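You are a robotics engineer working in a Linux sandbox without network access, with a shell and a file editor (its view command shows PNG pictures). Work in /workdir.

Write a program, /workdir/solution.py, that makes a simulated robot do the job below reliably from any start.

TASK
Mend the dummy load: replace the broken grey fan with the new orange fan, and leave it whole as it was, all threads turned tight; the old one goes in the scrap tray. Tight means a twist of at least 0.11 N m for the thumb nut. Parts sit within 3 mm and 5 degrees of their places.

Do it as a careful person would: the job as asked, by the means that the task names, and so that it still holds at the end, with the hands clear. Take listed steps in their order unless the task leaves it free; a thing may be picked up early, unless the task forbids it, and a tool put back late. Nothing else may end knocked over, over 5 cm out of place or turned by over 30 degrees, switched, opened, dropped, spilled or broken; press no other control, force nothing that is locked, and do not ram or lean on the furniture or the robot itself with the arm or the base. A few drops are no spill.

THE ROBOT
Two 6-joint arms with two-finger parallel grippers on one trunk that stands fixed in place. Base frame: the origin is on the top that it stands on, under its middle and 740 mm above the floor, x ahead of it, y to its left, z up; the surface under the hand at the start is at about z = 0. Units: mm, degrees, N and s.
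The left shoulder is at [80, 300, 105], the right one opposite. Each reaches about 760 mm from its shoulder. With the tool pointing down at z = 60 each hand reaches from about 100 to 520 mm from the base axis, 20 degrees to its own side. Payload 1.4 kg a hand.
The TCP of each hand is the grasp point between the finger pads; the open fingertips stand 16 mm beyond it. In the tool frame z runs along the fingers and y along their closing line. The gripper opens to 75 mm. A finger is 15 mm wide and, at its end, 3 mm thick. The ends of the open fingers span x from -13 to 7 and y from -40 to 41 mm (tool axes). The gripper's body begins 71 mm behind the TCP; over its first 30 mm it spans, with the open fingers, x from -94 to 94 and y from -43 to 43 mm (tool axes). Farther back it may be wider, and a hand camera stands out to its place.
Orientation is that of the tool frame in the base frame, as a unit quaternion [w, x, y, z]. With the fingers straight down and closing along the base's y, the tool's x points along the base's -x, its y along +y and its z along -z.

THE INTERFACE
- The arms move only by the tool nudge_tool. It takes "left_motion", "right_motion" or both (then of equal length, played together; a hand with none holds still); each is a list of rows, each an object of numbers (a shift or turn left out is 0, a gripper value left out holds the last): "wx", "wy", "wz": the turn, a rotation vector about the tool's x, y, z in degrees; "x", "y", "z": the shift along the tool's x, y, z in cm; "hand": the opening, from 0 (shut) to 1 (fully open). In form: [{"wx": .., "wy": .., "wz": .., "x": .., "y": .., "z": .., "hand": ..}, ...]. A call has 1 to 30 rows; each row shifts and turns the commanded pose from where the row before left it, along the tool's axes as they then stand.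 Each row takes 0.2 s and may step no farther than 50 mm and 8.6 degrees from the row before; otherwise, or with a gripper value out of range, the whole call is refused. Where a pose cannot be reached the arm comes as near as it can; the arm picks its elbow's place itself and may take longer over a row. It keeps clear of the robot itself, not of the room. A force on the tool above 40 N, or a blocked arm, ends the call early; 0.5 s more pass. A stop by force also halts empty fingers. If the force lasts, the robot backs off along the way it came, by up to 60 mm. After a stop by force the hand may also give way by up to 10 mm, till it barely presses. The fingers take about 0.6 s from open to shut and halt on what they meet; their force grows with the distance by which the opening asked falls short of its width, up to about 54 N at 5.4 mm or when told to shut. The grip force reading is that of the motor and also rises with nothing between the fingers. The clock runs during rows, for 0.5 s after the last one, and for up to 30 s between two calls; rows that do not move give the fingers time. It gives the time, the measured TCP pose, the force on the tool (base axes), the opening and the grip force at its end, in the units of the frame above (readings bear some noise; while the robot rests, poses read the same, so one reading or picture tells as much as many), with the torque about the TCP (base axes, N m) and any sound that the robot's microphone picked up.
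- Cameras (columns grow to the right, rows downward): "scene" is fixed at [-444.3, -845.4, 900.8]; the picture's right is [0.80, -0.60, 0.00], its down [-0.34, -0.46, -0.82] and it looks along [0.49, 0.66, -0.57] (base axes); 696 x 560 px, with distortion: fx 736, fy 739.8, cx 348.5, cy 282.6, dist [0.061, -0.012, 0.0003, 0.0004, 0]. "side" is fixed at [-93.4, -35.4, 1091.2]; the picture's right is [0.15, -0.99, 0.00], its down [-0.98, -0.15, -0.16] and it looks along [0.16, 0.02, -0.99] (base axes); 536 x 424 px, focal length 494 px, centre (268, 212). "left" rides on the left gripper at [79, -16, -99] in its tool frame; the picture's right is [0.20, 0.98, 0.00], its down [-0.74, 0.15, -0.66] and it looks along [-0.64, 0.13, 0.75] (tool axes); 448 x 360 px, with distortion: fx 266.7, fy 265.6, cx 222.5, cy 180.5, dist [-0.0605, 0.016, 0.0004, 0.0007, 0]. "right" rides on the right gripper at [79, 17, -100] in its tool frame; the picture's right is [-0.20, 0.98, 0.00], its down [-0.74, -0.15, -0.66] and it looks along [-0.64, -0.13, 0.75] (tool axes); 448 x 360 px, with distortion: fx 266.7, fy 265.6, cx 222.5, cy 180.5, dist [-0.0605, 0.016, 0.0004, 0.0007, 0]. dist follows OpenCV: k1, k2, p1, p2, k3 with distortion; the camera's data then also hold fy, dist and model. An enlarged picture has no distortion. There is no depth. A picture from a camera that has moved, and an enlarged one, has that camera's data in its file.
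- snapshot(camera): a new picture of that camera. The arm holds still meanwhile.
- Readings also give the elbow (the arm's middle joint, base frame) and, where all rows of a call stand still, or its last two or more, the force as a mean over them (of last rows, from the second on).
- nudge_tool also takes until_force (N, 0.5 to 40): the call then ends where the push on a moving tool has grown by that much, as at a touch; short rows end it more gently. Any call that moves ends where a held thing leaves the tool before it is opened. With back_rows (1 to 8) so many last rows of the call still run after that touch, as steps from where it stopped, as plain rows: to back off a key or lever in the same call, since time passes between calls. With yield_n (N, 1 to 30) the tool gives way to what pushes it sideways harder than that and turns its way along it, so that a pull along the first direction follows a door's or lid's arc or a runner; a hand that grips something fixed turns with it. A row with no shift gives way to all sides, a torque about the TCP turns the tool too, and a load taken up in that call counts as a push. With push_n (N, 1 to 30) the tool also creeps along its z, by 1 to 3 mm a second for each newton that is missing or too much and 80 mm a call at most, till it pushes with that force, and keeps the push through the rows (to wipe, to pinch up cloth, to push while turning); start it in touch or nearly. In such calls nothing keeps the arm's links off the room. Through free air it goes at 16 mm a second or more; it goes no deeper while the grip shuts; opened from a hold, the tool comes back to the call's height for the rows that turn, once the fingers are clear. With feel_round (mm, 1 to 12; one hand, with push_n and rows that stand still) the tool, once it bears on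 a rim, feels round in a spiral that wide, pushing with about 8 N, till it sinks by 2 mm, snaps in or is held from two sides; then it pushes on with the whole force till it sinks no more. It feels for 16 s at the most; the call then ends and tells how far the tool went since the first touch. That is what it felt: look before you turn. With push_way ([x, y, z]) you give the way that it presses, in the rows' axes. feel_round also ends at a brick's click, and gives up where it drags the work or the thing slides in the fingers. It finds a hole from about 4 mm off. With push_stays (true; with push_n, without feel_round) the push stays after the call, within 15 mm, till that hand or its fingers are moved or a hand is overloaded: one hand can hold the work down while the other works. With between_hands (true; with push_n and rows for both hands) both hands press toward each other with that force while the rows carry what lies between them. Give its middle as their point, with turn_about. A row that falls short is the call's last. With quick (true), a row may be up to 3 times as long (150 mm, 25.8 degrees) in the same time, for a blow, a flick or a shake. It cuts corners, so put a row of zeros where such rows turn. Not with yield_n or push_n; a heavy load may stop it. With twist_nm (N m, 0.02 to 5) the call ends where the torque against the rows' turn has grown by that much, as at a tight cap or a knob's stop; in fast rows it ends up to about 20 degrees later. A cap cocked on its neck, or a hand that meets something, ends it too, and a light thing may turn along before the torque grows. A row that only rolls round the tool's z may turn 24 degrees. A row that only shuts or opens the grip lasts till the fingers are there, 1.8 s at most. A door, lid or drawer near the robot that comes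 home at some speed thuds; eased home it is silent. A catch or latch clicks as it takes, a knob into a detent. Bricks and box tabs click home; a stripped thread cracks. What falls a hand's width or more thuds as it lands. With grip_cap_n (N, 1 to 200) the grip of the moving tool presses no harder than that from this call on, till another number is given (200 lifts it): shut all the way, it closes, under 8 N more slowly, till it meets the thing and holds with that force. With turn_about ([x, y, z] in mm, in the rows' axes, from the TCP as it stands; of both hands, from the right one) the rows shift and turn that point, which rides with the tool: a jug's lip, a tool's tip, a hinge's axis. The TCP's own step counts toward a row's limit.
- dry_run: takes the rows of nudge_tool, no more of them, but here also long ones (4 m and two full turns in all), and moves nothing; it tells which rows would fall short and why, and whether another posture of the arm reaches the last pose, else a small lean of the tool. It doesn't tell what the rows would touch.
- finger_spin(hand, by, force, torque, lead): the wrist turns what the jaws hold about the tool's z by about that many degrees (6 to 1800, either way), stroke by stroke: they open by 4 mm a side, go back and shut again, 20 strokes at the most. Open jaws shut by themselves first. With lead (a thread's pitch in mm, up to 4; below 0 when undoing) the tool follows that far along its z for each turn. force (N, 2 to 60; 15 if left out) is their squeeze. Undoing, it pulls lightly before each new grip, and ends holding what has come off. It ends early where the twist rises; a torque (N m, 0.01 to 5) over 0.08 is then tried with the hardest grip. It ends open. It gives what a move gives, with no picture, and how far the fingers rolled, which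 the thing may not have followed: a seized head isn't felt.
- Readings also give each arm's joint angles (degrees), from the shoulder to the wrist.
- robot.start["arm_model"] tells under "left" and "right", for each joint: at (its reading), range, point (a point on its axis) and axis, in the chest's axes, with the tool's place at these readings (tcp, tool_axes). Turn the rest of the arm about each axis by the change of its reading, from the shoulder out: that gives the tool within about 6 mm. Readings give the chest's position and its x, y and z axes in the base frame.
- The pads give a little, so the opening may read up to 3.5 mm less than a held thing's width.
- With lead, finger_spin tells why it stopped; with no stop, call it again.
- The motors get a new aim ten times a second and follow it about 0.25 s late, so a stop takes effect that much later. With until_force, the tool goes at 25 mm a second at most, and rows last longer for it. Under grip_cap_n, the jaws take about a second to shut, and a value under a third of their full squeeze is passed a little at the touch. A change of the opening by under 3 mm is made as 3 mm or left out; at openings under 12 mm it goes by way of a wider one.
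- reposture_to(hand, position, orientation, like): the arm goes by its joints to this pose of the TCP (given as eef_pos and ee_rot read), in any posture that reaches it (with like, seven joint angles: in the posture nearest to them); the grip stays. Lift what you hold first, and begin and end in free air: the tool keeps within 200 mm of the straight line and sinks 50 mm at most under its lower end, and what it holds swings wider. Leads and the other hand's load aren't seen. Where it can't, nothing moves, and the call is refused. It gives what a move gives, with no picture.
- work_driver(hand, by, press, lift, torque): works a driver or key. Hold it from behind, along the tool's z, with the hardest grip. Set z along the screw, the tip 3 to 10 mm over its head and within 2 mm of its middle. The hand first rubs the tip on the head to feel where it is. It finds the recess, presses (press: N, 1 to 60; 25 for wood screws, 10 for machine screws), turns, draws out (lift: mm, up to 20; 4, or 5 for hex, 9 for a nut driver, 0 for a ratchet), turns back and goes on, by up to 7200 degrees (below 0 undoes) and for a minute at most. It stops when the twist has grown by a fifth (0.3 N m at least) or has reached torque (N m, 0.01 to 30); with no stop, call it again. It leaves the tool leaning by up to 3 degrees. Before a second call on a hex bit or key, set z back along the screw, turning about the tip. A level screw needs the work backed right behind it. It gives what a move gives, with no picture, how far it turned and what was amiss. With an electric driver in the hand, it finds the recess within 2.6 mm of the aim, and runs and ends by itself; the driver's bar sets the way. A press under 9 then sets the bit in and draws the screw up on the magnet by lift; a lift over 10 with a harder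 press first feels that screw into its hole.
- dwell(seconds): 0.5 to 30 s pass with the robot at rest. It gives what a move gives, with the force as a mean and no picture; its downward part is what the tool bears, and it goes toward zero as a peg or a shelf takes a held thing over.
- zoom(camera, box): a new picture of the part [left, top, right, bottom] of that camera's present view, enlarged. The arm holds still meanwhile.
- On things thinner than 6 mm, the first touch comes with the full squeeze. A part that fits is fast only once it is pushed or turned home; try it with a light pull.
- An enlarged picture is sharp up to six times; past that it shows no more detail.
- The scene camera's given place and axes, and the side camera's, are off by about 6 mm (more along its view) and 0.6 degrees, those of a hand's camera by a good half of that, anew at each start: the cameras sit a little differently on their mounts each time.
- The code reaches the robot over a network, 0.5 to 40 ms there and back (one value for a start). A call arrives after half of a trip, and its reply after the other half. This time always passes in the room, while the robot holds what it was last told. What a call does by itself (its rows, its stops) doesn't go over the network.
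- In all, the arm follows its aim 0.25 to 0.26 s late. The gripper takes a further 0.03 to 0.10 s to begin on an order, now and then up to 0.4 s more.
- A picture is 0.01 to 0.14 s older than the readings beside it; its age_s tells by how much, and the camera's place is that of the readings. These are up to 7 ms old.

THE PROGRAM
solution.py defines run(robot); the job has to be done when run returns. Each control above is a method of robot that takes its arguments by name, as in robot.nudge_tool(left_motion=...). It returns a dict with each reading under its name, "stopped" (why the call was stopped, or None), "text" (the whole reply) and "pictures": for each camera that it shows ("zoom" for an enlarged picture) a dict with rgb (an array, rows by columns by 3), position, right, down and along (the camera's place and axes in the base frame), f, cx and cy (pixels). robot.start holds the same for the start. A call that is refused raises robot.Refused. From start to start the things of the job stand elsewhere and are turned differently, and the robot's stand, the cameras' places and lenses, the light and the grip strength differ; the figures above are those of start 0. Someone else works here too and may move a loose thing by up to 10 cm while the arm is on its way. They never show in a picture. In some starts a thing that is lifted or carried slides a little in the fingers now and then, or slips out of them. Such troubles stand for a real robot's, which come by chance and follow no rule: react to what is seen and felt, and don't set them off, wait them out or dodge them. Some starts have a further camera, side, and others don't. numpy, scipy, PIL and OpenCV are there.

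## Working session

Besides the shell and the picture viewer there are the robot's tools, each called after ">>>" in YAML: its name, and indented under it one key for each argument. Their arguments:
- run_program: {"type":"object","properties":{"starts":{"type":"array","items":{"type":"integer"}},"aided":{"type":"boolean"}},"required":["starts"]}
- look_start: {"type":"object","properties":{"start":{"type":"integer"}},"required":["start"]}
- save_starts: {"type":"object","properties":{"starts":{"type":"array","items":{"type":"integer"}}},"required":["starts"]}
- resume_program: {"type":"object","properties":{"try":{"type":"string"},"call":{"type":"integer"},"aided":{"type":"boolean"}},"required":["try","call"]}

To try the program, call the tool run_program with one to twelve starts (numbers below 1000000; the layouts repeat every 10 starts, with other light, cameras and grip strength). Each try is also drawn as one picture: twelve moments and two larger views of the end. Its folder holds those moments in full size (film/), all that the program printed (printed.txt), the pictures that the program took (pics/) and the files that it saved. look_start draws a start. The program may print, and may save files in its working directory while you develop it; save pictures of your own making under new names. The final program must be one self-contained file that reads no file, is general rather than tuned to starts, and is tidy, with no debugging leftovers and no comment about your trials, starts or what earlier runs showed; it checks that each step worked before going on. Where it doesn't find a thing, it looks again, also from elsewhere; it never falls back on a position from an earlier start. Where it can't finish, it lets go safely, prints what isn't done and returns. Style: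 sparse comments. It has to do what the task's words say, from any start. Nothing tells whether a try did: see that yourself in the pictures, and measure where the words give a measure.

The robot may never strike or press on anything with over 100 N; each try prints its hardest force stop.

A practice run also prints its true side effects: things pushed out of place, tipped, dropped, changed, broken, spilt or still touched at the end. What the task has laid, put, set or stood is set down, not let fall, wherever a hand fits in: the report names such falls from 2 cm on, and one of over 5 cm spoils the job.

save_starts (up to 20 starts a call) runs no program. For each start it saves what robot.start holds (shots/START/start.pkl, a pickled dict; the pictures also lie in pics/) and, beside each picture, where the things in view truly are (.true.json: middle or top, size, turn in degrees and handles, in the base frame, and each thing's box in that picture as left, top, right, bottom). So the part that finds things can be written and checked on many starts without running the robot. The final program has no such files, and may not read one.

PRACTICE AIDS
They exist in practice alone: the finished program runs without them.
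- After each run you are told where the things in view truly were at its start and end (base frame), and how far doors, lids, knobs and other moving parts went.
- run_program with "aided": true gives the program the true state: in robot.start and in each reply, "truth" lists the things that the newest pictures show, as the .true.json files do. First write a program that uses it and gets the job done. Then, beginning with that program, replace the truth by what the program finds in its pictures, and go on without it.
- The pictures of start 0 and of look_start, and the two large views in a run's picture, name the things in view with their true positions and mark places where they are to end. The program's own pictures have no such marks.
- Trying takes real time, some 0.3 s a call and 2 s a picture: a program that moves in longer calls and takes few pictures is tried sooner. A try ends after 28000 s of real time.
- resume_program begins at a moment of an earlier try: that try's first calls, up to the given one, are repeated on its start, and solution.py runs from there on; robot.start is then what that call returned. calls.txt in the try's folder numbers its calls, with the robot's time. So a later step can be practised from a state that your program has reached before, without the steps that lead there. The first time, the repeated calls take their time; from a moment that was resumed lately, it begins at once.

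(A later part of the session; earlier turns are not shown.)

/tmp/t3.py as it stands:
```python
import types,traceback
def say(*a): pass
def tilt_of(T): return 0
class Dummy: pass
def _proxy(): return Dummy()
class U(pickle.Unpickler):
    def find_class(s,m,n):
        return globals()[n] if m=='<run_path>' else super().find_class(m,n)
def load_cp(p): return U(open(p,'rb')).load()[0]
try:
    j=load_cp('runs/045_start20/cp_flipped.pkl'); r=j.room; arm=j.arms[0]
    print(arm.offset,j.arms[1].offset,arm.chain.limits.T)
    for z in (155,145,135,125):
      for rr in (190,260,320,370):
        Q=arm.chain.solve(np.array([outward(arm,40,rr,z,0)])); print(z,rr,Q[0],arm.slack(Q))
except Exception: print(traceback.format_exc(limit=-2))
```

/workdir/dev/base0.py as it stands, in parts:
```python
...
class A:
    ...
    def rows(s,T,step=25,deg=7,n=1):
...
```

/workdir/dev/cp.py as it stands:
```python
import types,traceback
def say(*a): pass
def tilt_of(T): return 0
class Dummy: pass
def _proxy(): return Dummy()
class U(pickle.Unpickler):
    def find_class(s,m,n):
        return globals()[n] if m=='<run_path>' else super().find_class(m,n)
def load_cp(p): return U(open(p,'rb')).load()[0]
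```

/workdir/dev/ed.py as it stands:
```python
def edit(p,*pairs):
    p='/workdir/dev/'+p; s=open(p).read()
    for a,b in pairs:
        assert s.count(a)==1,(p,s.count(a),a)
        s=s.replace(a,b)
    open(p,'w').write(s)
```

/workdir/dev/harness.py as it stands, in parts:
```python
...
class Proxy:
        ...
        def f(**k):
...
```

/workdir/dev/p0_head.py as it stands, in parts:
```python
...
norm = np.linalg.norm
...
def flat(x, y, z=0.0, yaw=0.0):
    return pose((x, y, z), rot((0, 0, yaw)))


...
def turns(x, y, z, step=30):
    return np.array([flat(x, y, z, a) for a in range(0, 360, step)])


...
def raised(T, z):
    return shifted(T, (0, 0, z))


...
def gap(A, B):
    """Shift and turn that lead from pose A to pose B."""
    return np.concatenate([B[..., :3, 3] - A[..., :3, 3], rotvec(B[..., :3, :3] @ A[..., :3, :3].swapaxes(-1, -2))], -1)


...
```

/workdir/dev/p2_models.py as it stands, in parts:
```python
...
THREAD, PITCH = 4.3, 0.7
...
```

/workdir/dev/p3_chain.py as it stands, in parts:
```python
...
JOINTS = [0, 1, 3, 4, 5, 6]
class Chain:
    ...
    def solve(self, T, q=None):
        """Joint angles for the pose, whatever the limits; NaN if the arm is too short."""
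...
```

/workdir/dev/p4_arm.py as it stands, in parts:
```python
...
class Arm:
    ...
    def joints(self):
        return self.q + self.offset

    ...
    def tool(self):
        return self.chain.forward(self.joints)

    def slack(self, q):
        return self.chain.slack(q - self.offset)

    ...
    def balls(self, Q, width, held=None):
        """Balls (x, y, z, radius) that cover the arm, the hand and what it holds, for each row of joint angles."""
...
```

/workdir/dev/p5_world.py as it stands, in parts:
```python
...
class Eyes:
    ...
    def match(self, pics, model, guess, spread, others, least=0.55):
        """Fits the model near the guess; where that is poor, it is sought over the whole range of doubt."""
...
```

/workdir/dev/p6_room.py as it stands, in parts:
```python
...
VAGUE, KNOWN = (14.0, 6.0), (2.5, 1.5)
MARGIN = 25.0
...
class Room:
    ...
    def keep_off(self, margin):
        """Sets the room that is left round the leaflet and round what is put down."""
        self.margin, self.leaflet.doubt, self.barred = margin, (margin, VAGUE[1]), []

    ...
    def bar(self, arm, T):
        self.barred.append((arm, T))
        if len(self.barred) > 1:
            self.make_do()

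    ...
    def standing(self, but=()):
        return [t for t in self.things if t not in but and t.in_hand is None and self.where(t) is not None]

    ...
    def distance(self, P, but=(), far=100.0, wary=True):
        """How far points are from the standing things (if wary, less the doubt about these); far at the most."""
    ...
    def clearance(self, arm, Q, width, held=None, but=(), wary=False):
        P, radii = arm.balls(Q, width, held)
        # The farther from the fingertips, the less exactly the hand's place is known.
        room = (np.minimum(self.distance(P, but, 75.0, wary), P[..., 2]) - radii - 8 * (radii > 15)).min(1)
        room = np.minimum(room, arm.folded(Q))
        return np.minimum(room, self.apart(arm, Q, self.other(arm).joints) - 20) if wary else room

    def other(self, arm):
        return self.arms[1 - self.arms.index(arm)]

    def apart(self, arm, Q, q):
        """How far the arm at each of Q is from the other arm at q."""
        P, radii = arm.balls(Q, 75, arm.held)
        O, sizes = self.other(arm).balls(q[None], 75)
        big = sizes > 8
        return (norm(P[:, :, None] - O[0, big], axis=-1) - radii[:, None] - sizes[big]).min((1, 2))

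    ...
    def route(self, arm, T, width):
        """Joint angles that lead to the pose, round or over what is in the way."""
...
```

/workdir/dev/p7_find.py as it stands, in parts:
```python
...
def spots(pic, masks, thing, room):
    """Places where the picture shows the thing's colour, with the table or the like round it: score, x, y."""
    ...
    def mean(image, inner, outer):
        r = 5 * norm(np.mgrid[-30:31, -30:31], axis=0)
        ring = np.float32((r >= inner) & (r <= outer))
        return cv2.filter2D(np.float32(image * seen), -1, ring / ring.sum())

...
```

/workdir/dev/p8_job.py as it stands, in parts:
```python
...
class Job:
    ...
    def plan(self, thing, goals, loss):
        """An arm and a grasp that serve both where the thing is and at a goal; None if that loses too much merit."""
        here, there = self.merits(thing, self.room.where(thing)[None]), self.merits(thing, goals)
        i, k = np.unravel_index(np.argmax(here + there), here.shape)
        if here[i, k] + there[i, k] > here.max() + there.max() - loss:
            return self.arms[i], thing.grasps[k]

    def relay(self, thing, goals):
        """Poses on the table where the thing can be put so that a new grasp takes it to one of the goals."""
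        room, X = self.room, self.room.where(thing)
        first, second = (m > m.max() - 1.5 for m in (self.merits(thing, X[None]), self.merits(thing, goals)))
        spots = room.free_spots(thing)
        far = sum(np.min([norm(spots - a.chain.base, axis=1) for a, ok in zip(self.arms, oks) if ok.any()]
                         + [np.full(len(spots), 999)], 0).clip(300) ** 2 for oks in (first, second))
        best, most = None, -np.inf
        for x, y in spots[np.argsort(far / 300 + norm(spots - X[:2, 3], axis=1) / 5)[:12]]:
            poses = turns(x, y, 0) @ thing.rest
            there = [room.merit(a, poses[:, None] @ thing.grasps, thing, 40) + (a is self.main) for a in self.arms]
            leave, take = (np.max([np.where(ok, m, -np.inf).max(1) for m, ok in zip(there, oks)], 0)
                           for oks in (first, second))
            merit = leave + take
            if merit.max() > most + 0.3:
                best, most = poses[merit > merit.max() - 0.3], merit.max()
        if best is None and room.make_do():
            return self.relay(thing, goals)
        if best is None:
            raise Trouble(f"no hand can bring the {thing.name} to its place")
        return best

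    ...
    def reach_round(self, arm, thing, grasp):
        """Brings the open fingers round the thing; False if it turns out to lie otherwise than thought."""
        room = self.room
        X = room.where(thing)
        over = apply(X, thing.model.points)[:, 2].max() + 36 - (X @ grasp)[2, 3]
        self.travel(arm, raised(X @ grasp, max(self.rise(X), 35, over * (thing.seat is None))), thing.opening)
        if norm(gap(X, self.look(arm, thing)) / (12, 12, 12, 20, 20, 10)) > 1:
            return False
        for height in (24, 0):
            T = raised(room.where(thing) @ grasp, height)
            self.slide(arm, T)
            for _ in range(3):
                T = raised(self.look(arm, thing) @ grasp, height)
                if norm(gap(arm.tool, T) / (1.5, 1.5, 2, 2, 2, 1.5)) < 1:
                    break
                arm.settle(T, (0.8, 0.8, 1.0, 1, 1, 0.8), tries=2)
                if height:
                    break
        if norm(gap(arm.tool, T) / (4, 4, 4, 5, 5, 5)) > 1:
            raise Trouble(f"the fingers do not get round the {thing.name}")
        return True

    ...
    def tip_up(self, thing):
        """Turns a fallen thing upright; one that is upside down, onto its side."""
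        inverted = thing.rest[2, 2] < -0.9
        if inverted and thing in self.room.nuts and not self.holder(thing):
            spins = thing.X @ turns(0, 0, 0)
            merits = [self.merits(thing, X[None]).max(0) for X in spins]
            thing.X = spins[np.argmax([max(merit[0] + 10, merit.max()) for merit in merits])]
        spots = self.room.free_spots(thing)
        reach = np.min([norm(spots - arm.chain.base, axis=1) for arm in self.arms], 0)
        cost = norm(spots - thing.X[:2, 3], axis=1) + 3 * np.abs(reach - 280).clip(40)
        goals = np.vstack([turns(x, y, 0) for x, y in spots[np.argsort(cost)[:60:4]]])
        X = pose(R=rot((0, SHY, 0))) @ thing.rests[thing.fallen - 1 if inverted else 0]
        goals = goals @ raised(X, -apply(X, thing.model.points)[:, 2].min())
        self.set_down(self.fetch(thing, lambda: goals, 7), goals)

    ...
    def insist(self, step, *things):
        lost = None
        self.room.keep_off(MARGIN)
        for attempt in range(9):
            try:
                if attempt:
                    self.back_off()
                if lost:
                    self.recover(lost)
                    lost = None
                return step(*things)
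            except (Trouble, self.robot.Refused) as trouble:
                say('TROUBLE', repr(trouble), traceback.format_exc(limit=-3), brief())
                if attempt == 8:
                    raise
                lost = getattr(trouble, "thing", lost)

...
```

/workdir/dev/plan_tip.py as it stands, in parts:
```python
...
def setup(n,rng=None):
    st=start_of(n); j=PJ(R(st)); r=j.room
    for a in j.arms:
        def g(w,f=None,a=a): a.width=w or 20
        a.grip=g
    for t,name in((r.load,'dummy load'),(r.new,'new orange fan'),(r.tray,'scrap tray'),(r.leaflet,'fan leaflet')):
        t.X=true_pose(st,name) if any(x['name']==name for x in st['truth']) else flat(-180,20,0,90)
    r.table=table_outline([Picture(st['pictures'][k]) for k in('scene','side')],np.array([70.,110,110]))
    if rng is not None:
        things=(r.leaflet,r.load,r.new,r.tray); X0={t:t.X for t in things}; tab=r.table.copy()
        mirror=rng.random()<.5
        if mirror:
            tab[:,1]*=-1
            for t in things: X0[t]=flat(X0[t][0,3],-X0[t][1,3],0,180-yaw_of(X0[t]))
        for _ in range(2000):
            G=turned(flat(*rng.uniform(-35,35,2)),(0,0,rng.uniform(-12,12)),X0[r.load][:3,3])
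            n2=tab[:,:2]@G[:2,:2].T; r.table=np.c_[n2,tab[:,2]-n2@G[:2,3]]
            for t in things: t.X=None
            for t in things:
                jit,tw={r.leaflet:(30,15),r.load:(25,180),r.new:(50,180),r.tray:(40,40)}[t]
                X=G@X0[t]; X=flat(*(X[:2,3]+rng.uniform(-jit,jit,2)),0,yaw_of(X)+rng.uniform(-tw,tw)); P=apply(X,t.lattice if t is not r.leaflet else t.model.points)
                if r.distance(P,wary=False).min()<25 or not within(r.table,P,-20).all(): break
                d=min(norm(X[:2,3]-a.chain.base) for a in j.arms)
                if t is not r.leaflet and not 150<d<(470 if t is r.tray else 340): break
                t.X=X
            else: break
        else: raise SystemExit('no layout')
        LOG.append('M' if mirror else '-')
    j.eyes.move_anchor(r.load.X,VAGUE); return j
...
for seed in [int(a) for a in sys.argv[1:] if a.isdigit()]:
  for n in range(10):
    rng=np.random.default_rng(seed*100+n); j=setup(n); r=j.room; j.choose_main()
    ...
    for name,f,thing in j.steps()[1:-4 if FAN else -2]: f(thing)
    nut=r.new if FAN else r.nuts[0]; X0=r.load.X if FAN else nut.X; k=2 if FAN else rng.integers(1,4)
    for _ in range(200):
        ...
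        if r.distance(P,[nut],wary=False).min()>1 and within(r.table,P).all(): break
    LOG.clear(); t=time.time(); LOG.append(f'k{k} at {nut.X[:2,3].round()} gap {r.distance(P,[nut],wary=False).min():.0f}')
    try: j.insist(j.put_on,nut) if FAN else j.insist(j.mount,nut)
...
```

```bash
cd /workdir; grep "nudge_tool left" runs/045_start27/moves.txt | tail -1 | cut -c1-150; cat dev/cp.py > /tmp/t3.py; cat >> /tmp/t3.py <<'E'
import re
def last_q(path,side,upto):
    q=None
    for l in open(path):
        m=re.match(r'#(\d+) .* (left|right) rows.* q=\[(.*?)\].* w=([\d.]+)',l)
        if m and int(m[1])<=upto and m[2]==side: q=np.array(eval(m[3]))[JOINTS],float(m[4])
    return q
try:
    j=load_cp('runs/045_start27/cp_flipped.pkl'); r=j.room
    for a in j.arms: a.q,a.width=last_q('runs/045_start27/moves.txt',a.side,449); print(a.side,a.tool[:3,3],a.offset)
    nut=[n for n in r.nuts if n.seat is None][0]; nut.X=flat(317,-134,0,137); nut.doubt=KNOWN
    places = nut.home @ turns(0, 0, THREAD)
    print(r.table[np.abs(r.table[:,1])>.9])
    for _ in range(6):
        p=j.plan(nut,r.load.X@places,4)
        if not p: print('relay'); break
        arm,g=p; T=raised(nut.X@g,40); q=arm.chain.solve(T)
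        P,rad=arm.balls(q[None],35)
        d={t.name:(r.distance(P,[u for u in r.things if u is not t])-rad)[0].min().round() for t in r.standing()}
        print(arm.side,q,arm.slack(q),d,r.apart(arm,q[None],r.other(arm).joints),r.clearance(arm,arm.joints[None],35,wary=True))
        try: r.route(arm,T,35); print('ok'); break
        except NoWay: r.bar(arm,T)
except Exception: print(traceback.format_exc(limit=-2))
E
dev/mk /tmp/t3.py
```

```text
#296 t=417.8 nudge_tool left rows=13 {} p=[283.3, 385.4, 156.3] q=[-20.8, 1.7, 0.0, 95.6, 81.7, 89.7, -1.9] F=[2.7, 1.0, 2.5] M=[0.01, 0.0, -0.02] w=7
left [284.55 387.6  156.62] [ 0.22  0.57 -0.67  0.17  1.2   1.32]
right [ 241.22 -263.18  155.19] [0. 0. 0. 0. 0. 0.]
[[   0.24    0.97 -984.69]
 [   0.     -1.   -350.  ]
 [  -0.15   -0.99 -305.19]]
left [ 58.52  40.73  62.63  52.33  83.93 -13.17] 35.83632796398702 {'load': np.float64(55.0), 'thumb nut': np.float64(55.0), 'guard': np.float64(55.0), 'grey fan': np.float64(55.0), 'orange fan': np.float64(55.0), 'tray': np.float64(55.0), 'leaflet': np.float64(55.0), 'stand': np.float64(33.0)} [7.17] [22.]
left [60.41 40.96 62.21 52.84 97.27 15.86] 35.32700941503603 {'load': np.float64(55.0), 'thumb nut': np.float64(55.0), 'guard': np.float64(55.0), 'grey fan': np.float64(55.0), 'orange fan': np.float64(55.0), 'tray': np.float64(55.0), 'leaflet': np.float64(55.0), 'stand': np.float64(33.0)} [1.97] [22.]
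left [ 58.52  40.73  62.63  52.33  83.93 -13.17] 35.83632796398702 {'load': np.float64(55.0), 'thumb nut': np.float64(55.0), 'guard': np.float64(55.0), 'grey fan': np.float64(55.0), 'orange fan': np.float64(55.0), 'tray': np.float64(55.0), 'leaflet': np.float64(55.0), 'stand': np.float64(33.0)} [7.17] [22.]
left [60.41 40.96 62.21 52.84 97.27 15.86] 35.32700941503603 {'load': np.float64(55.0), 'thumb nut': np.float64(55.0), 'guard': np.float64(55.0), 'grey fan': np.float64(55.0), 'orange fan': np.float64(55.0), 'tray': np.float64(55.0), 'leaflet': np.float64(55.0), 'stand': np.float64(33.0)} [1.97] [22.]
left [ 58.52  40.73  62.63  52.33  83.93 -13.17] 35.83632796398702 {'load': np.float64(55.0), 'thumb nut': np.float64(55.0), 'guard': np.float64(55.0), 'grey fan': np.float64(55.0), 'orange fan': np.float64(55.0), 'tray': np.float64(55.0), 'leaflet': np.float64(55.0), 'stand': np.float64(33.0)} [7.17] [22.]
left [60.41 40.96 62.21 52.84 97.27 15.86] 35.32700941503603 {'load': np.float64(55.0), 'thumb nut': np.float64(55.0), 'guard': np.float64(55.0), 'grey fan': np.float64(55.0), 'orange fan': np.float64(55.0), 'tray': np.float64(55.0), 'leaflet': np.float64(55.0), 'stand': np.float64(33.0)} [1.97] [22.]
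```

```bash
cd /workdir; grep "fits/03[5-9]\|fits/04[01]" runs/045_start27/moves.txt | cut -c1-140; grep "^#37[6-9]\|^#38" runs/045_start27/moves.txt | cut -c1-170; python3 - <<'E'
import cv2,glob,numpy as np
fs=sorted(glob.glob('/workdir/runs/045_start27/fits/03[5-8]*.jpg'))
fs=[f for f in fs if f.split('/')[-1][:4] in('0356','0360','0366','0378','0381','0379')][:6]
print(fs)
ims=[cv2.resize(cv2.imread(f),(600,482)) for f in fs]
while len(ims)%2: ims.append(ims[0]*0)
cv2.imwrite('/workdir/v/a27.png',np.vstack([np.hstack(ims[i:i+2]) for i in range(0,len(ims),2)]))
E
```

```text
    fit fits/0354_073_measure share=0.75 n=109 d=[-1.77 -1.68  2.85  1.73  1.16  0.72] sd=[0.33 0.43 0.43 2.83 4.96 0.38] cpu=0.1
    fit fits/0356_074_measure share=0.75 n=104 d=[ 0.67 -1.59  2.5   0.8  -0.33 -0.21] sd=[0.32 0.45 0.37 2.81 5.05 0.36] cpu=0.1
    fit fits/0360_075_measure share=0.73 n=94 d=[-0.73  0.07  1.2   0.4   0.28 -0.09] sd=[0.37 0.55 0.31 3.   5.36 0.38] cpu=0.1
    fit fits/0363_076_measure share=0.75 n=94 d=[-1.78  1.94  1.02  0.31  0.26  0.28] sd=[0.37 0.54 0.31 2.96 5.34 0.36] cpu=0.1
    fit fits/0366_077_measure share=0.73 n=94 d=[-0.2   0.4   1.15  0.44  0.32 -0.05] sd=[0.37 0.55 0.31 2.98 5.37 0.38] cpu=0.1
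    fit fits/0372_078_measure share=0.75 n=110 d=[ 3.54 -2.92  1.9   0.17 -1.01 -0.15] sd=[0.29 0.39 0.39 2.85 5.06 0.37] cpu=0.1
    fit fits/0374_079_measure share=0.77 n=104 d=[-1.27  0.47  0.98  0.37 -0.52 -0.  ] sd=[0.31 0.45 0.36 2.83 5.04 0.34] cpu=0.1
    fit fits/0378_080_measure share=0.73 n=94 d=[-1.59  1.17  0.64 -0.04 -0.12  0.01] sd=[0.39 0.53 0.31 2.74 4.94 0.39] cpu=0.1
    fit fits/0381_081_measure share=0.72 n=94 d=[0.16 0.   0.61 0.09 0.11 0.07] sd=[0.39 0.54 0.31 2.76 4.95 0.39] cpu=0.1
    fit fits/0384_082_measure share=0.74 n=94 d=[ 0.25 -0.19  0.58  0.02 -0.    0.02] sd=[0.39 0.54 0.31 2.76 4.98 0.38] cpu=0.1
    fit fits/0389_083_in_hand share=0.60 n=67 d=[-1.58 -2.93 -1.55 -0.43  0.29 -0.04] sd=[0.44 0.62 0.38 1.55 2.56 0.69] cpu=0.1
    fit fits/0391_084_in_hand share=0.68 n=66 d=[ 0.4  -0.84  0.42 -0.43 -0.19 -0.31] sd=[0.33 0.65 0.36 1.51 2.55 0.69] cpu=0.0
    fit fits/0398_085_measure share=0.78 n=110 d=[ 0.74 -0.21  1.2   1.   -0.71  0.09] sd=[0.19 0.46 0.38 2.74 5.05 0.34] cpu=0.1
    fit fits/0402_086_measure share=0.88 n=71 d=[-1.33 -0.69  1.47 -1.41  0.71  0.13] sd=[0.16 0.11 0.84 3.82 6.71 0.49] cpu=0.1
    fit fits/0406_087_measure share=0.80 n=74 d=[ 0.57 -0.83  1.4   1.54 -3.47  0.08] sd=[0.11 0.09 0.69 3.24 5.93 0.51] cpu=0.1
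    fit fits/0410_088_measure share=0.75 n=71 d=[ 0.22  0.02  0.12 -2.8  -1.57 -0.72] sd=[0.14 0.09 0.65 3.64 6.69 0.61] cpu=0.1
    fit fits/0412_089_measure share=0.76 n=71 d=[-1.24  2.09  0.29 -2.92 -0.83  0.01] sd=[0.14 0.09 0.65 3.61 6.62 0.6 ] cpu=0.1
    fit fits/0415_090_measure share=0.74 n=73 d=[ 1.45 -2.06  0.74 -0.37  0.31  0.33] sd=[0.17 0.12 0.78 3.94 6.85 0.51] cpu=0.1
#38 t=71.6 nudge_tool left rows=1 {'grip_cap_n': 30} p=[340.3, 219.3, 108.3] q=[23.5, 0.1, 0.0, 108.2, 71.4, 88.8, -111.2] F=[1.9, -2.4, 1.5] M=[0.05, 0.07, -0.02] w=19.1
#376 t=533.9 nudge_tool right rows=2 {} p=[292.6, -69.7, 46.3] q=[42.9, 0.6, 0.0, 123.6, 29.9, 81.5, -19.3] F=[-0.7, -0.1, 1.2] M=[-0.05, -0.01, -0.03] w=34.9 g=0.1 {}
#377 t=535.2 nudge_tool right rows=4 {} p=[285.9, -70.6, 20.7] q=[44.2, 2.8, 0.0, 127.3, 25.1, 82.7, -18.2] F=[0.3, -1.6, 4.9] M=[-0.06, 0.01, 0.0] w=34.9 g=0.0 {}
#379 t=536.3 nudge_tool right rows=2 {} p=[285.7, -70.1, 20.8] q=[44.2, 2.8, 0.0, 127.3, 25.0, 82.5, -18.4] F=[-2.5, -2.3, 5.5] M=[-0.08, -0.08, -0.12] w=34.9 g=0.1 {}
#380 t=537.2 nudge_tool right rows=2 {} p=[285.9, -70.5, 20.7] q=[44.1, 2.8, 0.0, 127.3, 25.0, 82.5, -18.7] F=[-1.6, -2.1, 6.5] M=[-0.1, -0.15, -0.12] w=34.9 g=0.2 {}
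#382 t=538.3 nudge_tool right rows=2 {} p=[285.7, -70.3, 20.7] q=[44.2, 2.8, 0.0, 127.4, 25.0, 82.5, -18.7] F=[-0.9, -1.4, 6.6] M=[-0.16, -0.01, -0.12] w=34.9 g=0.1 {}
#383 t=539.2 nudge_tool right rows=2 {} p=[286.2, -70.9, 20.7] q=[44.3, 2.8, 0.0, 127.3, 25.1, 82.9, -18.7] F=[-1.7, -1.8, 5.5] M=[-0.1, -0.01, -0.06] w=34.9 g=0.1 {}
#385 t=540.3 nudge_tool right rows=2 {} p=[286.2, -71.0, 20.7] q=[44.2, 2.8, 0.0, 127.3, 25.1, 82.9, -18.7] F=[-1.4, -1.5, 5.3] M=[-0.04, -0.02, -0.06] w=34.9 g=0.0 {}
#386 t=541.2 nudge_tool right rows=2 {} p=[285.8, -70.3, 20.7] q=[44.2, 2.8, 0.0, 127.4, 25.0, 82.7, -18.8] F=[-1.6, -1.5, 6.8] M=[-0.15, -0.06, -0.08] w=34.9 g=0.0 {}
#387 t=542.4 nudge_tool right rows=1 {'grip_cap_n': 40} p=[288.6, -66.0, 21.6] q=[44.2, 2.8, 0.0, 127.5, 23.6, 82.1, -19.2] F=[0.6, 0.1, 1.0] M=[-0.03, 0.01, -0.05] w=19.
#388 t=544.5 nudge_tool right rows=8 {} p=[286.1, -70.5, 61.0] q=[44.2, -0.8, 0.0, 121.1, 34.6, 82.9, -17.9] F=[0.2, 0.8, -2.5] M=[0.05, -0.01, 0.03] w=19.1 g=36.5 {}
['/workdir/runs/045_start27/fits/0356_074_measure.jpg', '/workdir/runs/045_start27/fits/0360_075_measure.jpg', '/workdir/runs/045_start27/fits/0366_077_measure.jpg', '/workdir/runs/045_start27/fits/0378_080_measure.jpg', '/workdir/runs/045_start27/fits/0381_081_measure.jpg']
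```

View /workdir/v/a27.png

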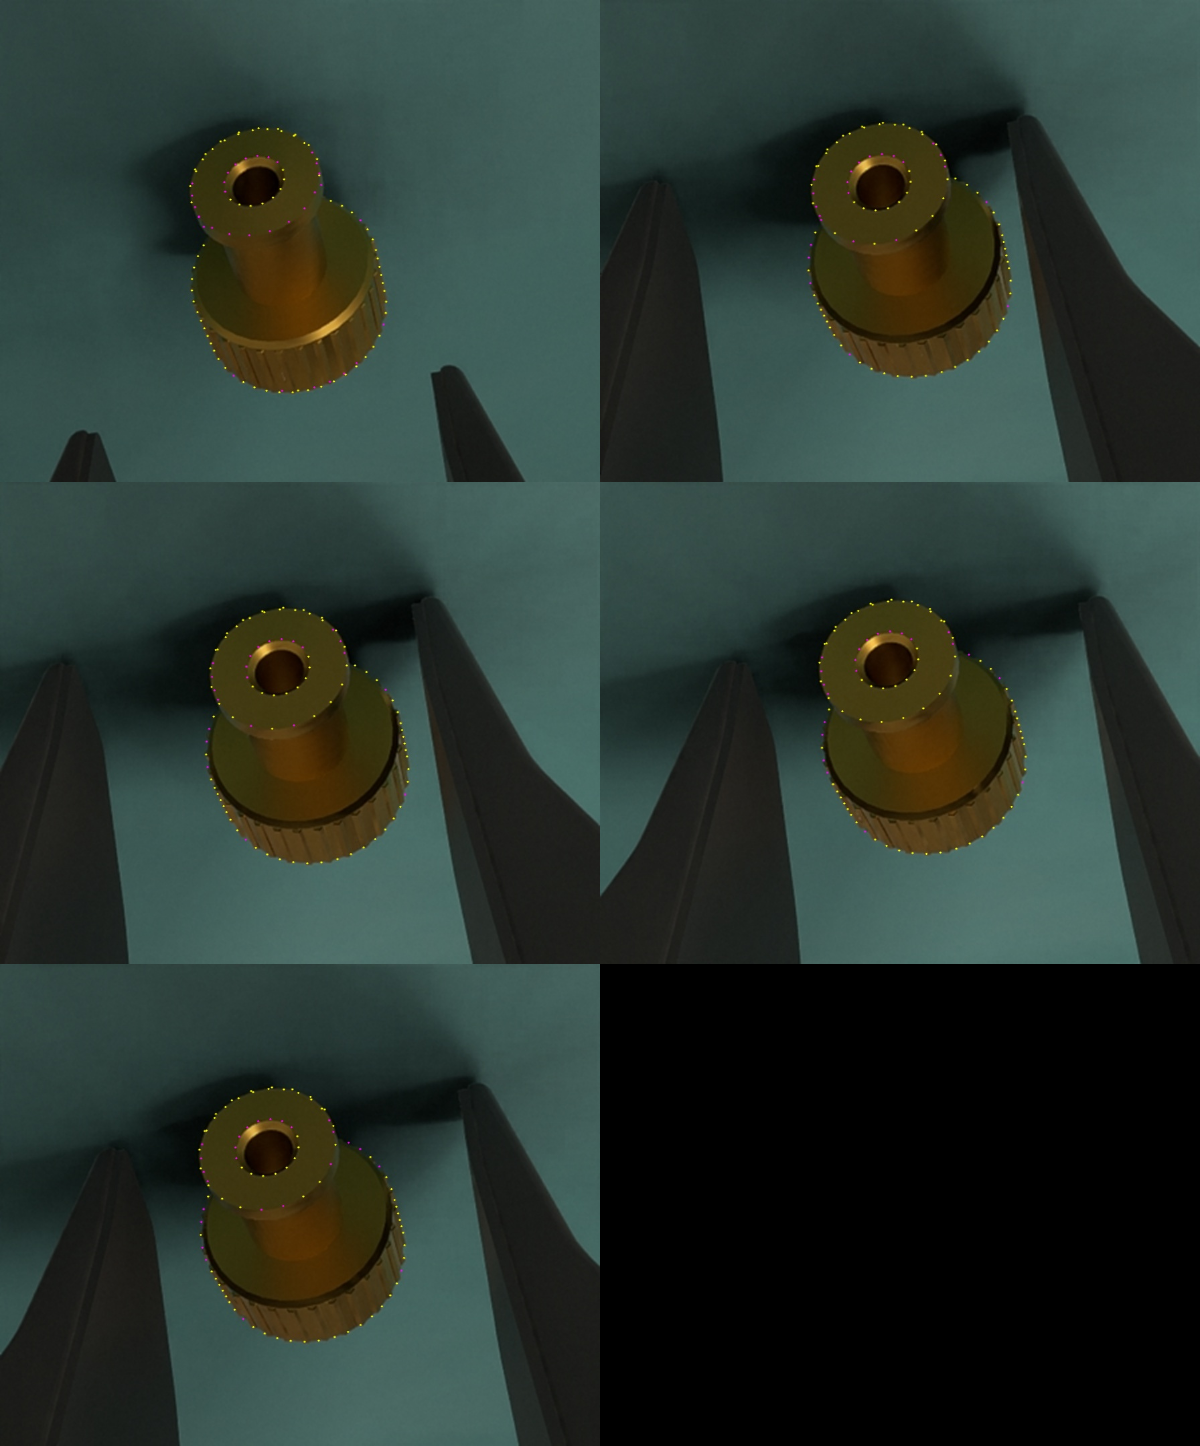

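```bash
cd /workdir; python3 - <<'E'
import sys; sys.path.insert(0,'dev')
from ed import edit
edit('p8_job.py',
('''        if norm(gap(arm.tool, T) / (4, 4, 4, 5, 5, 5)) > 1:
''','''        if norm(gap(arm.tool, T) / (4, 4, 4, 5, 5, 5)) > (1.5 if thing.fallen else 1):
'''),
('''        lost = None
        self.room.keep_off(MARGIN)
        for attempt in range(9):
''','''        lost, patience = None, 12
        self.room.keep_off(MARGIN)
        for attempt in itertools.count():
'''),
('''                if attempt == 8:
                    raise
''','''                patience -= 0.25 if isinstance(trouble, NoWay) else 1
                if patience <= 0:
                    raise
'''),
('''        for x, y in spots[np.argsort(far / 300 + norm(spots - X[:2, 3], axis=1) / 5)[:12]]:
            poses = turns(x, y, 0) @ thing.rest
''','''        order = np.argsort(far / 300 + norm(spots - X[:2, 3], axis=1) / 5)
        for rank, (x, y) in enumerate(spots[np.r_[order[:12], order[12:300:6]]]):
            if rank >= 12 and best is not None:
                break
            poses = turns(x, y, 0) @ thing.rest
'''),
('''        cost = norm(spots - thing.X[:2, 3], axis=1) + 3 * np.abs(reach - 280).clip(40)
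        goals = np.vstack([turns(x, y, 0) for x, y in spots[np.argsort(cost)[:60:4]]])
''','''        order = np.argsort(norm(spots - thing.X[:2, 3], axis=1) + 3 * np.abs(reach - 280).clip(40))
        goals = np.vstack([turns(x, y, 0) for x, y in spots[np.r_[order[:60:4], order[60:240:20]]]])
'''))
E
cat dev/cp.py > /tmp/t3.py; sed -n 1,93p dev/plan_tip.py | awk '/^import traceback$/{c++} c<2' > /tmp/head_tip.py; tail -3 /tmp/head_tip.py; (time timeout 550 dev/mk dev/plan_tip.py 1 > /tmp/tip1.txt 2>&1 &  timeout 550 dev/mk dev/plan_tip.py 2 > /tmp/tip2.txt 2>&1; wait); cut -c1-260 /tmp/tip1.txt /tmp/tip2.txt
```

```text
        else: raise SystemExit('no layout')
        LOG.append('M' if mirror else '-')
    j.eyes.move_anchor(r.load.X,VAGUE); return j
1 0 6s k3 at [294.  70.] gap 51 l:thumb/f167 @279,198 [k3 tilt0 z-0.0 lean0] l:thumb/f94 @279,88 [k2 tilt10 z0.9 lean44] l:thumb/f133 @279,161 [k2 tilt0 z-0.0 lean0] l:thumb/f94 @316,481 [k0 tilt10 z1.1 lean44] l:thumbf113 (c8) s203
1 1 2s k1 at [235. 209.] gap 32 l:thumb/f36 @158,460 [k0 tilt10 z1.1 lean41] l:thumbf47 (c8) s174
1 2 2s k2 at [297. 148.] gap 56 l:thumb/f58 @296,141 [k0 tilt10 z1.1 lean44] l:thumbf96 (c8) s174
1 3 3s k2 at [230. 409.] gap 21 l:thumb/f50 (o16) (o27) @219,399 [k2 tilt0 z-0.0 lean0] l:thumb/f27 (o73) (o61) @316,478 [k0 tilt10 z1.1 lean44] l:thumbf113 (o16) (c8) s195
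1 4 5s k3 at [287. 420.] gap 17 l:thumb/f123 (o88) (o88) @160,-51 [k2 tilt10 z0.9 lean44] l:thumb/f138 @159,-39 [k2 tilt0 z-0.0 lean0] r:thumb/f87 (o23) rest:l300,300 @198,-3 [k0 tilt10 z1.1 lean44] l:thumbf126 rest:r237,-268 (o25) (o38) (c8) s188
1 5 1s k1 at [386. 424.] gap 13 l:thumb/f97 @161,100 [k0 tilt10 z1.1 lean41] l:thumbf80 (c8) s202
1 6 3s k2 at [ 193. -197.] gap 48 r:thumb/f23 @240,-201 [k2 tilt0 z-0.0 lean0] r:thumb/f46 @258,-556 [k0 tilt10 z1.1 lean44] r:thumbf153 (c8) s175
1 7 1s k1 at [219. 138.] gap 57 l:thumb/f83 (o28) @237,21 [k0 tilt10 z1.1 lean41] l:thumbf121 (c8) s202
1 8 2s k1 at [ 309. -448.] gap 43 r:thumb/f67 (o26) @221,-579 [k0 tilt10 z1.1 lean41] r:thumbf124 (c8) s181
1 9 4s k2 at [263. 143.] gap 27 l:thumb/f104 @260,286 [k2 tilt0 z-0.0 lean25] l:thumb/f66 @236,521 [k0 tilt10 z1.1 lean44] l:thumbf96 (c8) s195
2 0 3s k1 at [295.  18.] gap 46 l:thumb/f167 @280,198 [k1 tilt0 z-0.0 lean0] l:thumb/f103 @279,102 [k0 tilt10 z1.1 lean41] l:thumbf124 (c8) s203
2 1 3s k1 at [260. 168.] gap 38 l:thumb/f87 @279,178 [k1 tilt0 z-0.0 lean0] l:thumb/f104 @120,597 [k0 tilt10 z1.1 lean41] l:thumbf116 (c8) s174
2 2 3s k1 at [279. 180.] gap 34 l:thumb/f96 @280,180 [k1 tilt0 z-0.0 lean0] l:thumb/f86 @219,539 [k0 tilt10 z1.1 lean30] l:thumbf135 (c8) s174
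2 3 2s k1 at [267. 503.] gap 69 l:thumb/f34 (o25) (o25) @199,178 [k0 tilt10 z1.1 lean41] l:thumbf42 (o39) (o41) (c8) s195
2 4 2s k3 at [304. 477.] gap 16 l:thumb/f145 (o139) (o140) @195,-32 [k2 tilt10 z0.9 lean44] r:thumb/f118 (o103) rest:l300,300 @218,-23 [k0 tilt10 z1.1 lean44] l:thumbf137 rest:r237,-268 (o26) (o38) (c8) s188
2 5 3s k2 at [255. 508.] gap 59 l:thumb/f121 (o71) (o58) @239,378 [k2 tilt0 z-0.0 lean0] l:thumb/f79 (o57) (o88) @296,158 [k0 tilt10 z1.1 lean44] l:thumbf135 (c8) s202
2 6 3s k2 at [ 284. -180.] gap 45 r:thumb/f100 @259,-180 [k2 tilt0 z-0.0 lean0] r:thumb/f67 @258,-556 [k0 tilt10 z1.1 lean44] r:thumbf153 (c8) s175
2 7 2s k1 at [235. 182.] gap 9 l:thumb/f48 (o40) (c5) (o28) @219,20 [k0 tilt10 z1.1 lean30] l:thumbf117 (c8) s202
2 8 4s k3 at [ 305. -421.] gap 54 r:thumb/f140 @39,-611 [k2 tilt10 z0.9 lean44] r:thumb/f117 (o57) (o53) @58,-599 [k2 tilt0 z-0.0 lean0] r:thumb/f150 @40,-596 [k0 tilt10 z1.1 lean44] r:thumbf147 (c6) s181
2 9 4s k3 at [272. 226.] gap 29 l:thumb/f71 (c5) @259,278 [k3 tilt0 z-0.0 lean0] l:thumb/f66 @292,524 [k2 tilt10 z0.9 lean44] l:thumb/f130 @196,558 [k0 tilt10 z1.1 lean44] l:thumbf100 (c8) s195
real	1m2.708s
user	1m1.340s
sys	0m0.412s
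```

```bash
cd /workdir; sed -i "s/k=2 if FAN else rng.integers(1,4)/k=2 if FAN else 3 if 'inv' in sys.argv else rng.integers(1,4)/; s/^    LOG.clear(); t=time.time()/    if 'at' in sys.argv: nut.X=flat(235,-146,0,rng.uniform(0,360))@nut.rests[3]\n&/; s/  for n in range(10):/  for n in [6] if 'at' in sys.argv else range(10):/" dev/plan_tip.py; (timeout 100 dev/mk dev/plan_tip.py at 1 2 > /tmp/tip0.txt 2>&1;  timeout 440 dev/mk dev/plan_tip.py inv 3 4 5 > /tmp/tip1.txt 2>&1 ) &  timeout 550 dev/mk dev/plan_tip.py inv 6 7 8 9 > /tmp/tip2.txt 2>&1; wait; cut -c1-300 /tmp/tip0.txt; cat /tmp/tip1.txt /tmp/tip2.txt | wc -l; grep -h '!\|FAIL' /tmp/tip1.txt /tmp/tip2.txt | cut -c1-400
```

```text
1 6 3s k2 at [ 235. -146.] gap 48 r:thumb/f76 @215,-552 [k2 tilt10 z0.9 lean44] r:thumb/f110 (o40) (o36) @219,-540 [k2 tilt0 z-0.0 lean0] r:thumb/f141 @218,-536 [k0 tilt10 z1.1 lean44] r:thumbf128 (c8) s175
2 6 4s k2 at [ 235. -146.] gap 45 r:thumb/f66 @215,-552 [k2 tilt10 z0.9 lean44] r:thumb/f110 (o40) (o36) @219,-540 [k2 tilt0 z-0.0 lean0] r:thumb/f141 @218,-536 [k0 tilt10 z1.1 lean44] r:thumbf128 (c8) s175
70
5 4 11s k3 at [192. 393.] gap 27 l:thumb/f49 (o41) (o41) (c5) @127,84 [k2 tilt10 z0.9 lean44] r:thumb/f166 (o35) rest:l300,300 @58,119 [k2 tilt0 z-0.0 lean0] l:thumb/f42 rest:r237,-268 !NoWay('the arm finds no free way') l:thumb/f30 (o73) (o74) @120,120 [k2 tilt0 z-0.0 lean0] l:thumb/f43 (o53) (o21) (c4) @121,-36 [k0 tilt10 z1.1 lean44] l:thumbf126 (o38) (c8) s188
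8 9 4s k3 at [288. 242.] gap 15 (c-2) (c8) @340,379 [k3 tilt0 z6.0 lean0] !Lost('the thumb nut is not where it was' l:thumb/f153 @172,595 [k2 tilt10 z0.9 lean44] l:thumb/f135 @160,579 [k2 tilt0 z-0.0 lean0] l:thumb/f160 @19,616 [k0 tilt10 z1.1 lean44] l:thumbf131 (c8) s195
```

```bash
cd /workdir; cat dev/cp.py > /tmp/t3.py; cat >> /tmp/t3.py <<'E'
O=[]
for d in sorted(glob.glob('runs/0[2-4]*')):
    fs=sorted(glob.glob(d+'/cp_*.pkl'))
    if not fs: continue
    try: j=load_cp(fs[-1])
    except Exception as e: continue
    for a in j.arms:
        if np.abs(a.offset).max()>0 and a is j.main: O.append((d[-2:],*a.offset))
import collections
D={o[0]:o[1:] for o in O}; A=np.array(list(D.values())); print(len(A),A.mean(0),A.std(0),A.min(0),A.max(0))
E
dev/mk /tmp/t3.py; tail -22 dev/plan_mv.py; tail -12 dev/plan.py
```

```text
56 [-0.06  0.44 -0.32  0.32  0.02  0.17] [0.52 0.37 0.49 1.87 0.98 1.66] [-1.64 -0.73 -1.31 -2.77 -1.95 -2.65] [1.04 1.39 0.73 3.86 1.53 4.1 ]
        if r.distance(P,[t,*riders],wary=False).min()>12 and within(r.table,P,0).all(): break
    else: return
    t.X=X; t.doubt=VAGUE
    if t is r.load: j.eyes.move_anchor(X,VAGUE); j.choose_main()
    LOG.append(f'<{t.name} to {X[:2,3].round()} y{yaw_of(X):.0f} d{[int(norm(X[:2,3]-a.chain.base)) for a in j.arms]}>')
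def case(which,seed,n):
    LOG.clear(); rng=np.random.default_rng(seed*100+n); j=setup(n); r=j.room; j.choose_main()
    t,when={'load':(r.load,rng.choice([0,1,4,6])),'new':(r.new,4),'tray':(r.tray,3),'guard':(r.guard,5),'nut':(r.nuts[0],6)}[which]
    return j,t,when,rng
if __name__=='__main__':
  which=sys.argv[1]
  for seed in map(int,sys.argv[2:]):
   for n in range(10):
    j,t,when,rng=case(which,seed,n)
    try:
        for k,(name,f,thing) in enumerate(j.steps()[1:]):
            if k==when: LOG.clear(); move(j,t,rng)
            j.insist(f,thing)
        for a in j.arms: j.insist(j.withdraw,a)
    except Trouble as e: LOG.append(f'FAIL {name}: {e}')
    L=[l for i,l in enumerate(LOG) if i==0 or l!=LOG[i-1]]
    print(which,seed,n,' '.join(L),flush=True)
  seeds=[int(a) for a in sys.argv[1:] if a.isdigit()] or [0]
  for seed in seeds:
   for n in range(10):
    LOG.clear(); j=setup(n,np.random.default_rng(seed*100+n) if seed else None); t=time.time()
    try:
        j.choose_main(); LOG.append(f'main={j.main.side[0]} {[int(np.ptp(j.roll_range(j.main,u))) for u in j.room.nuts]}')
        for name,f,thing in j.steps()[1:]: j.insist(f,thing)
        for a in j.arms: j.insist(j.withdraw,a)
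    except Trouble as e:
        LOG.append(f'FAIL {f.__name__} {e} '+' '.join(f'{t.name} {j.room.where(t)[:2,3].round()} {yaw_of(j.room.where(t)):.0f}' for t in (j.room.load,j.room.new,j.room.tray,j.room.leaflet)))
        if VERB: traceback.print_exc()
    print(seed,n,f'{time.time()-t:.0f}s',' '.join(LOG),flush=True)
```

```bash
cd /workdir; for f in plan.py plan_mv.py plan_tip.py; do grep -q ADVERSE dev/$f || sed -i "s/^    st=start_of(n); j=PJ(R(st)); r=j.room/&\n    if os.environ.get('ADVERSE'):\n        for a in j.arms: a.offset=np.random.default_rng(n).normal(0,[.6,.5,.6,0,1.2,2.2])+[0,0,0,float(os.environ['ADVERSE']),0,0]/; 1i import os" dev/$f; done; (ADVERSE=-4.5 timeout 560 dev/mk dev/plan.py 0 1 2 > /tmp/p1.txt 2>&1 &  ADVERSE=-4.5 timeout 560 dev/mk dev/plan_mv.py load 1 2 3 > /tmp/p2.txt 2>&1; wait); wc -l /tmp/p1.txt /tmp/p2.txt; grep -h '!\|FAIL' /tmp/p1.txt /tmp/p2.txt | sed 's/(o[0-9]*)//g; s/(c[0-9-]*)//g; s/  */ /g' | cut -c1-330
```

```text
   30 /tmp/p1.txt
   30 /tmp/p2.txt
   60 total
2 0 29s - main=l [248, 244] @259,199 @259,259 l:guardf58 @179,539 l:grey f85 @282,381 r:orang^f36 !NoWay('the arm finds no free way') r:orang/^f48 !NoWay('the arm finds no free way') r:orang^f36 !NoWay('the arm finds no free way') r:orang/^f48 !NoWay('the arm finds no free way') r:orang^f36 !NoWay('the arm finds no free way') r:
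2 2 5s M main=r [244, 52] @259,-100 rest:r267,-420 @239,100 l:guardf164 @240,439 l:grey f111 @238,234 r:orangf50 l:guardf53 rest:r267,-420 r:thumbf132 rest:l267,419 s195 l:thumb/f70 rest:r267,-420 s174 !Trouble("a place is out of the arm's rea rest:l267,419 rest:r267,-420
2 3 3s - main=l [40, 240] !Trouble('the hand has no room to turn a !Trouble('the hand has no room to turn a !Trouble('the hand has no room to turn a !Trouble('the hand has no room to turn a !Trouble('the hand has no room to turn a !Trouble('the hand has no room to turn a !Trouble('the hand has no room to turn a !Trouble('the han
load 1 1 <load to [199. -7.] y170 d[336, 324]> @219,99 l:guardf164 @239,499 l:grey f124 @231,338 r:orang^f10 l:guardf82 rest:r228,-361 l:thumb/f54 s125 rest:l267,419 !Lost('the load is not where it was') l:thumb/f52 rest:r228,-361 s174 !Trouble("a place is out of the arm's rea rest:l267,419 !Trouble('the hand has no room to turn
load 1 4 <load to [313. 281.] y45 d[253, 634]> r:orangf167 @163,20 l:orang^f101 !NoWay('the arm finds no free way') l:orang^f101 !NoWay('the arm finds no free way') l:orang^f101 rest:r237,-268 l:guardf167 l:thumbf61 s189 l:thumbf136 s175 rest:l267,180 rest:r237,-268
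load 3 2 <load to [167. -43.] y-126 d[359, 278]> l:thumb/f59 rest:r267,-420 s153 !Trouble("a place is out of the arm's rea rest:l267,419 r:thumbf164 s195 rest:l267,419 rest:r267,-420
load 3 6 <load to [155. 25.] y-51 d[290, 338]> r:thumb/f74 s153 !Trouble("a place is out of the arm's rea rest:r268,-419 l:thumbf165 s202 rest:l268,419 rest:r268,-419
```

```bash
cd /workdir; grep -ho '^[a-z]* *[0-9] [0-9] \|FAIL.*' /tmp/p1.txt /tmp/p2.txt | grep -B1 FAIL | cut -c1-200; (ADVERSE=0 timeout 560 dev/mk dev/plan_mv.py load 4 5 6 7 8 > /tmp/p3.txt 2>&1 &  ADVERSE=-2.5 timeout 560 dev/mk dev/plan_mv.py load 4 5 6 7 8 > /tmp/p4.txt 2>&1; wait); wc -l /tmp/p3.txt /tmp/p4.txt; for f in /tmp/p3.txt /tmp/p4.txt; do echo $f; grep '!\|FAIL' $f | sed -E 's/(<[^>]*>).*(FAIL.*)/\1 \2/' | sed 's/(o[0-9]*)//g; s/(c[0-9-]*)//g; s/  */ /g' | cut -c1-230; done
```

```text
2 0 
FAIL put_on the orange fan lies where no hand gets at it load [192. 102.] 110 orange fan [ -11. -130.] -179 tray [285. 383.] -35 leaflet [459.   8.] -86
--
2 3 
FAIL take_off the hand has no room to turn a thumb nut load [398. 288.] -3 orange fan [192.  -3.] -96 tray [429. 528.] -77 leaflet [590. 130.] -107
--
load 1 1 
FAIL fit and tighten thumb nut 2: the hand has no room to turn a thumb nut
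   50 /tmp/p3.txt
   50 /tmp/p4.txt
  100 total
/tmp/p3.txt
/tmp/p4.txt
load 4 3 <load to [394. 281.] y-38 d[334, 670]> FAIL fit and tighten thumb nut 1: the hand has no room to turn a thumb nut
```

```bash
cd /workdir; for s in 22 28 21 25; do echo $s; grep -B3 "TROUBLE" runs/045_start$s/moves.txt | grep "fit fits" | cut -c1-130; done; python3 - <<'E'
import cv2,glob,re,numpy as np
ims=[]
for s in (22,28,21,25):
    L=open(f'/workdir/runs/045_start{s}/moves.txt').read().split('\n'); last=None; out=[]
    for l in L:
        m=re.search(r'fit (fits/\S+) share=([\d.]+)',l)
        if m: last=m
        if 'TROUBLE' in l and last and float(last[2])>0.35: out.append(last)
    for m in out[:3] if s==28 else out[:1]:
        im=cv2.resize(cv2.imread(f'/workdir/runs/045_start{s}/{m[1]}.jpg'),(560,450)); cv2.putText(im,f'{s} {m[1][5:9]} {m[2]}',(5,20),0,.7,(255,255,255),2); ims.append(im)
while len(ims)%3: ims.append(ims[0]*0)
cv2.imwrite('/workdir/v/a28.png',np.vstack([np.hstack(ims[i:i+3]) for i in range(0,len(ims),3)]))
E
```

```text
22
    fit fits/0131_025_measure share=0.00 n=108 d=[ 0.02  0.01  0.    0.   -0.   -0.  ] sd=[2.99 2.94 1.33 0.38 0.4  1.63] cpu=0.0
    fit fits/0144_028_measure share=0.48 n=79 d=[ 1.03 -0.86  0.32  0.05  0.05 -0.03] sd=[0.1  0.12 0.83 0.33 0.32 1.56] cpu=0.1
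    fit fits/0161_031_measure share=0.48 n=79 d=[ 1.85 -0.64  0.18  0.08  0.05 -0.06] sd=[0.11 0.13 0.84 0.32 0.32 1.56] cpu=0.1
28
    fit fits/0104_017_in_hand share=0.47 n=72 d=[ 0.4  -0.29 -0.06  0.03  0.21  0.2 ] sd=[0.57 0.51 0.26 2.75 2.54 2.26] cpu=0.1
    fit fits/0105_018_in_hand share=0.49 n=74 d=[ 0.84 -0.7  -0.29  0.41  1.36 -0.35] sd=[0.61 0.6  0.35 5.69 4.64 3.78] cpu=0.3
    fit fits/0108_019_in_hand share=0.45 n=72 d=[ 0.38 -0.28 -0.06  0.03  0.23  0.18] sd=[0.57 0.52 0.26 2.75 2.55 2.25] cpu=0.1
    fit fits/0109_020_in_hand share=0.46 n=74 d=[ 0.99 -0.86 -0.36  0.86  1.5  -0.43] sd=[0.64 0.61 0.36 5.71 4.73 3.91] cpu=0.3
    fit fits/0179_035_measure share=0.01 n=107 d=[ 0.13  0.71 -0.06  0.01  0.01  0.01] sd=[0.86 0.75 1.25 0.32 0.39 1.6 ] cpu=0.1
    fit fits/0194_036_measure share=0.53 n=79 d=[-5.83 -1.32 -0.78  0.11  0.11  7.23] sd=[0.18 0.13 1.28 0.35 0.36 2.6 ] cpu=0.3
    fit fits/0229_037_measure share=0.51 n=78 d=[-2.17 -0.04 -0.75  0.03  0.23  0.67] sd=[0.13 0.11 1.01 0.32 0.32 5.01] cpu=0.3
21
    fit fits/0173_039_measure share=0.02 n=106 d=[-0.33  0.15 -0.06  0.01  0.01  0.  ] sd=[0.58 0.85 1.37 0.37 0.35 1.6 ] cpu=0.1
    fit fits/0227_053_measure share=0.51 n=117 d=[-1.93  1.55 -0.76 -4.38 -5.85  0.31] sd=[0.52 0.23 0.48 5.15 3.01 0.77] cpu=0.1
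25
    fit fits/0151_034_measure share=0.00 n=0 d=[0. 0. 0. 0. 0. 0.] sd=[100. 100. 100. 100. 100. 100.] cpu=0.1
    fit fits/0180_040_measure share=0.49 n=117 d=[-2.71 -0.88  0.06  2.53 -6.86  0.29] sd=[0.44 0.38 0.48 5.19 3.02 0.82] cpu=0.1
```

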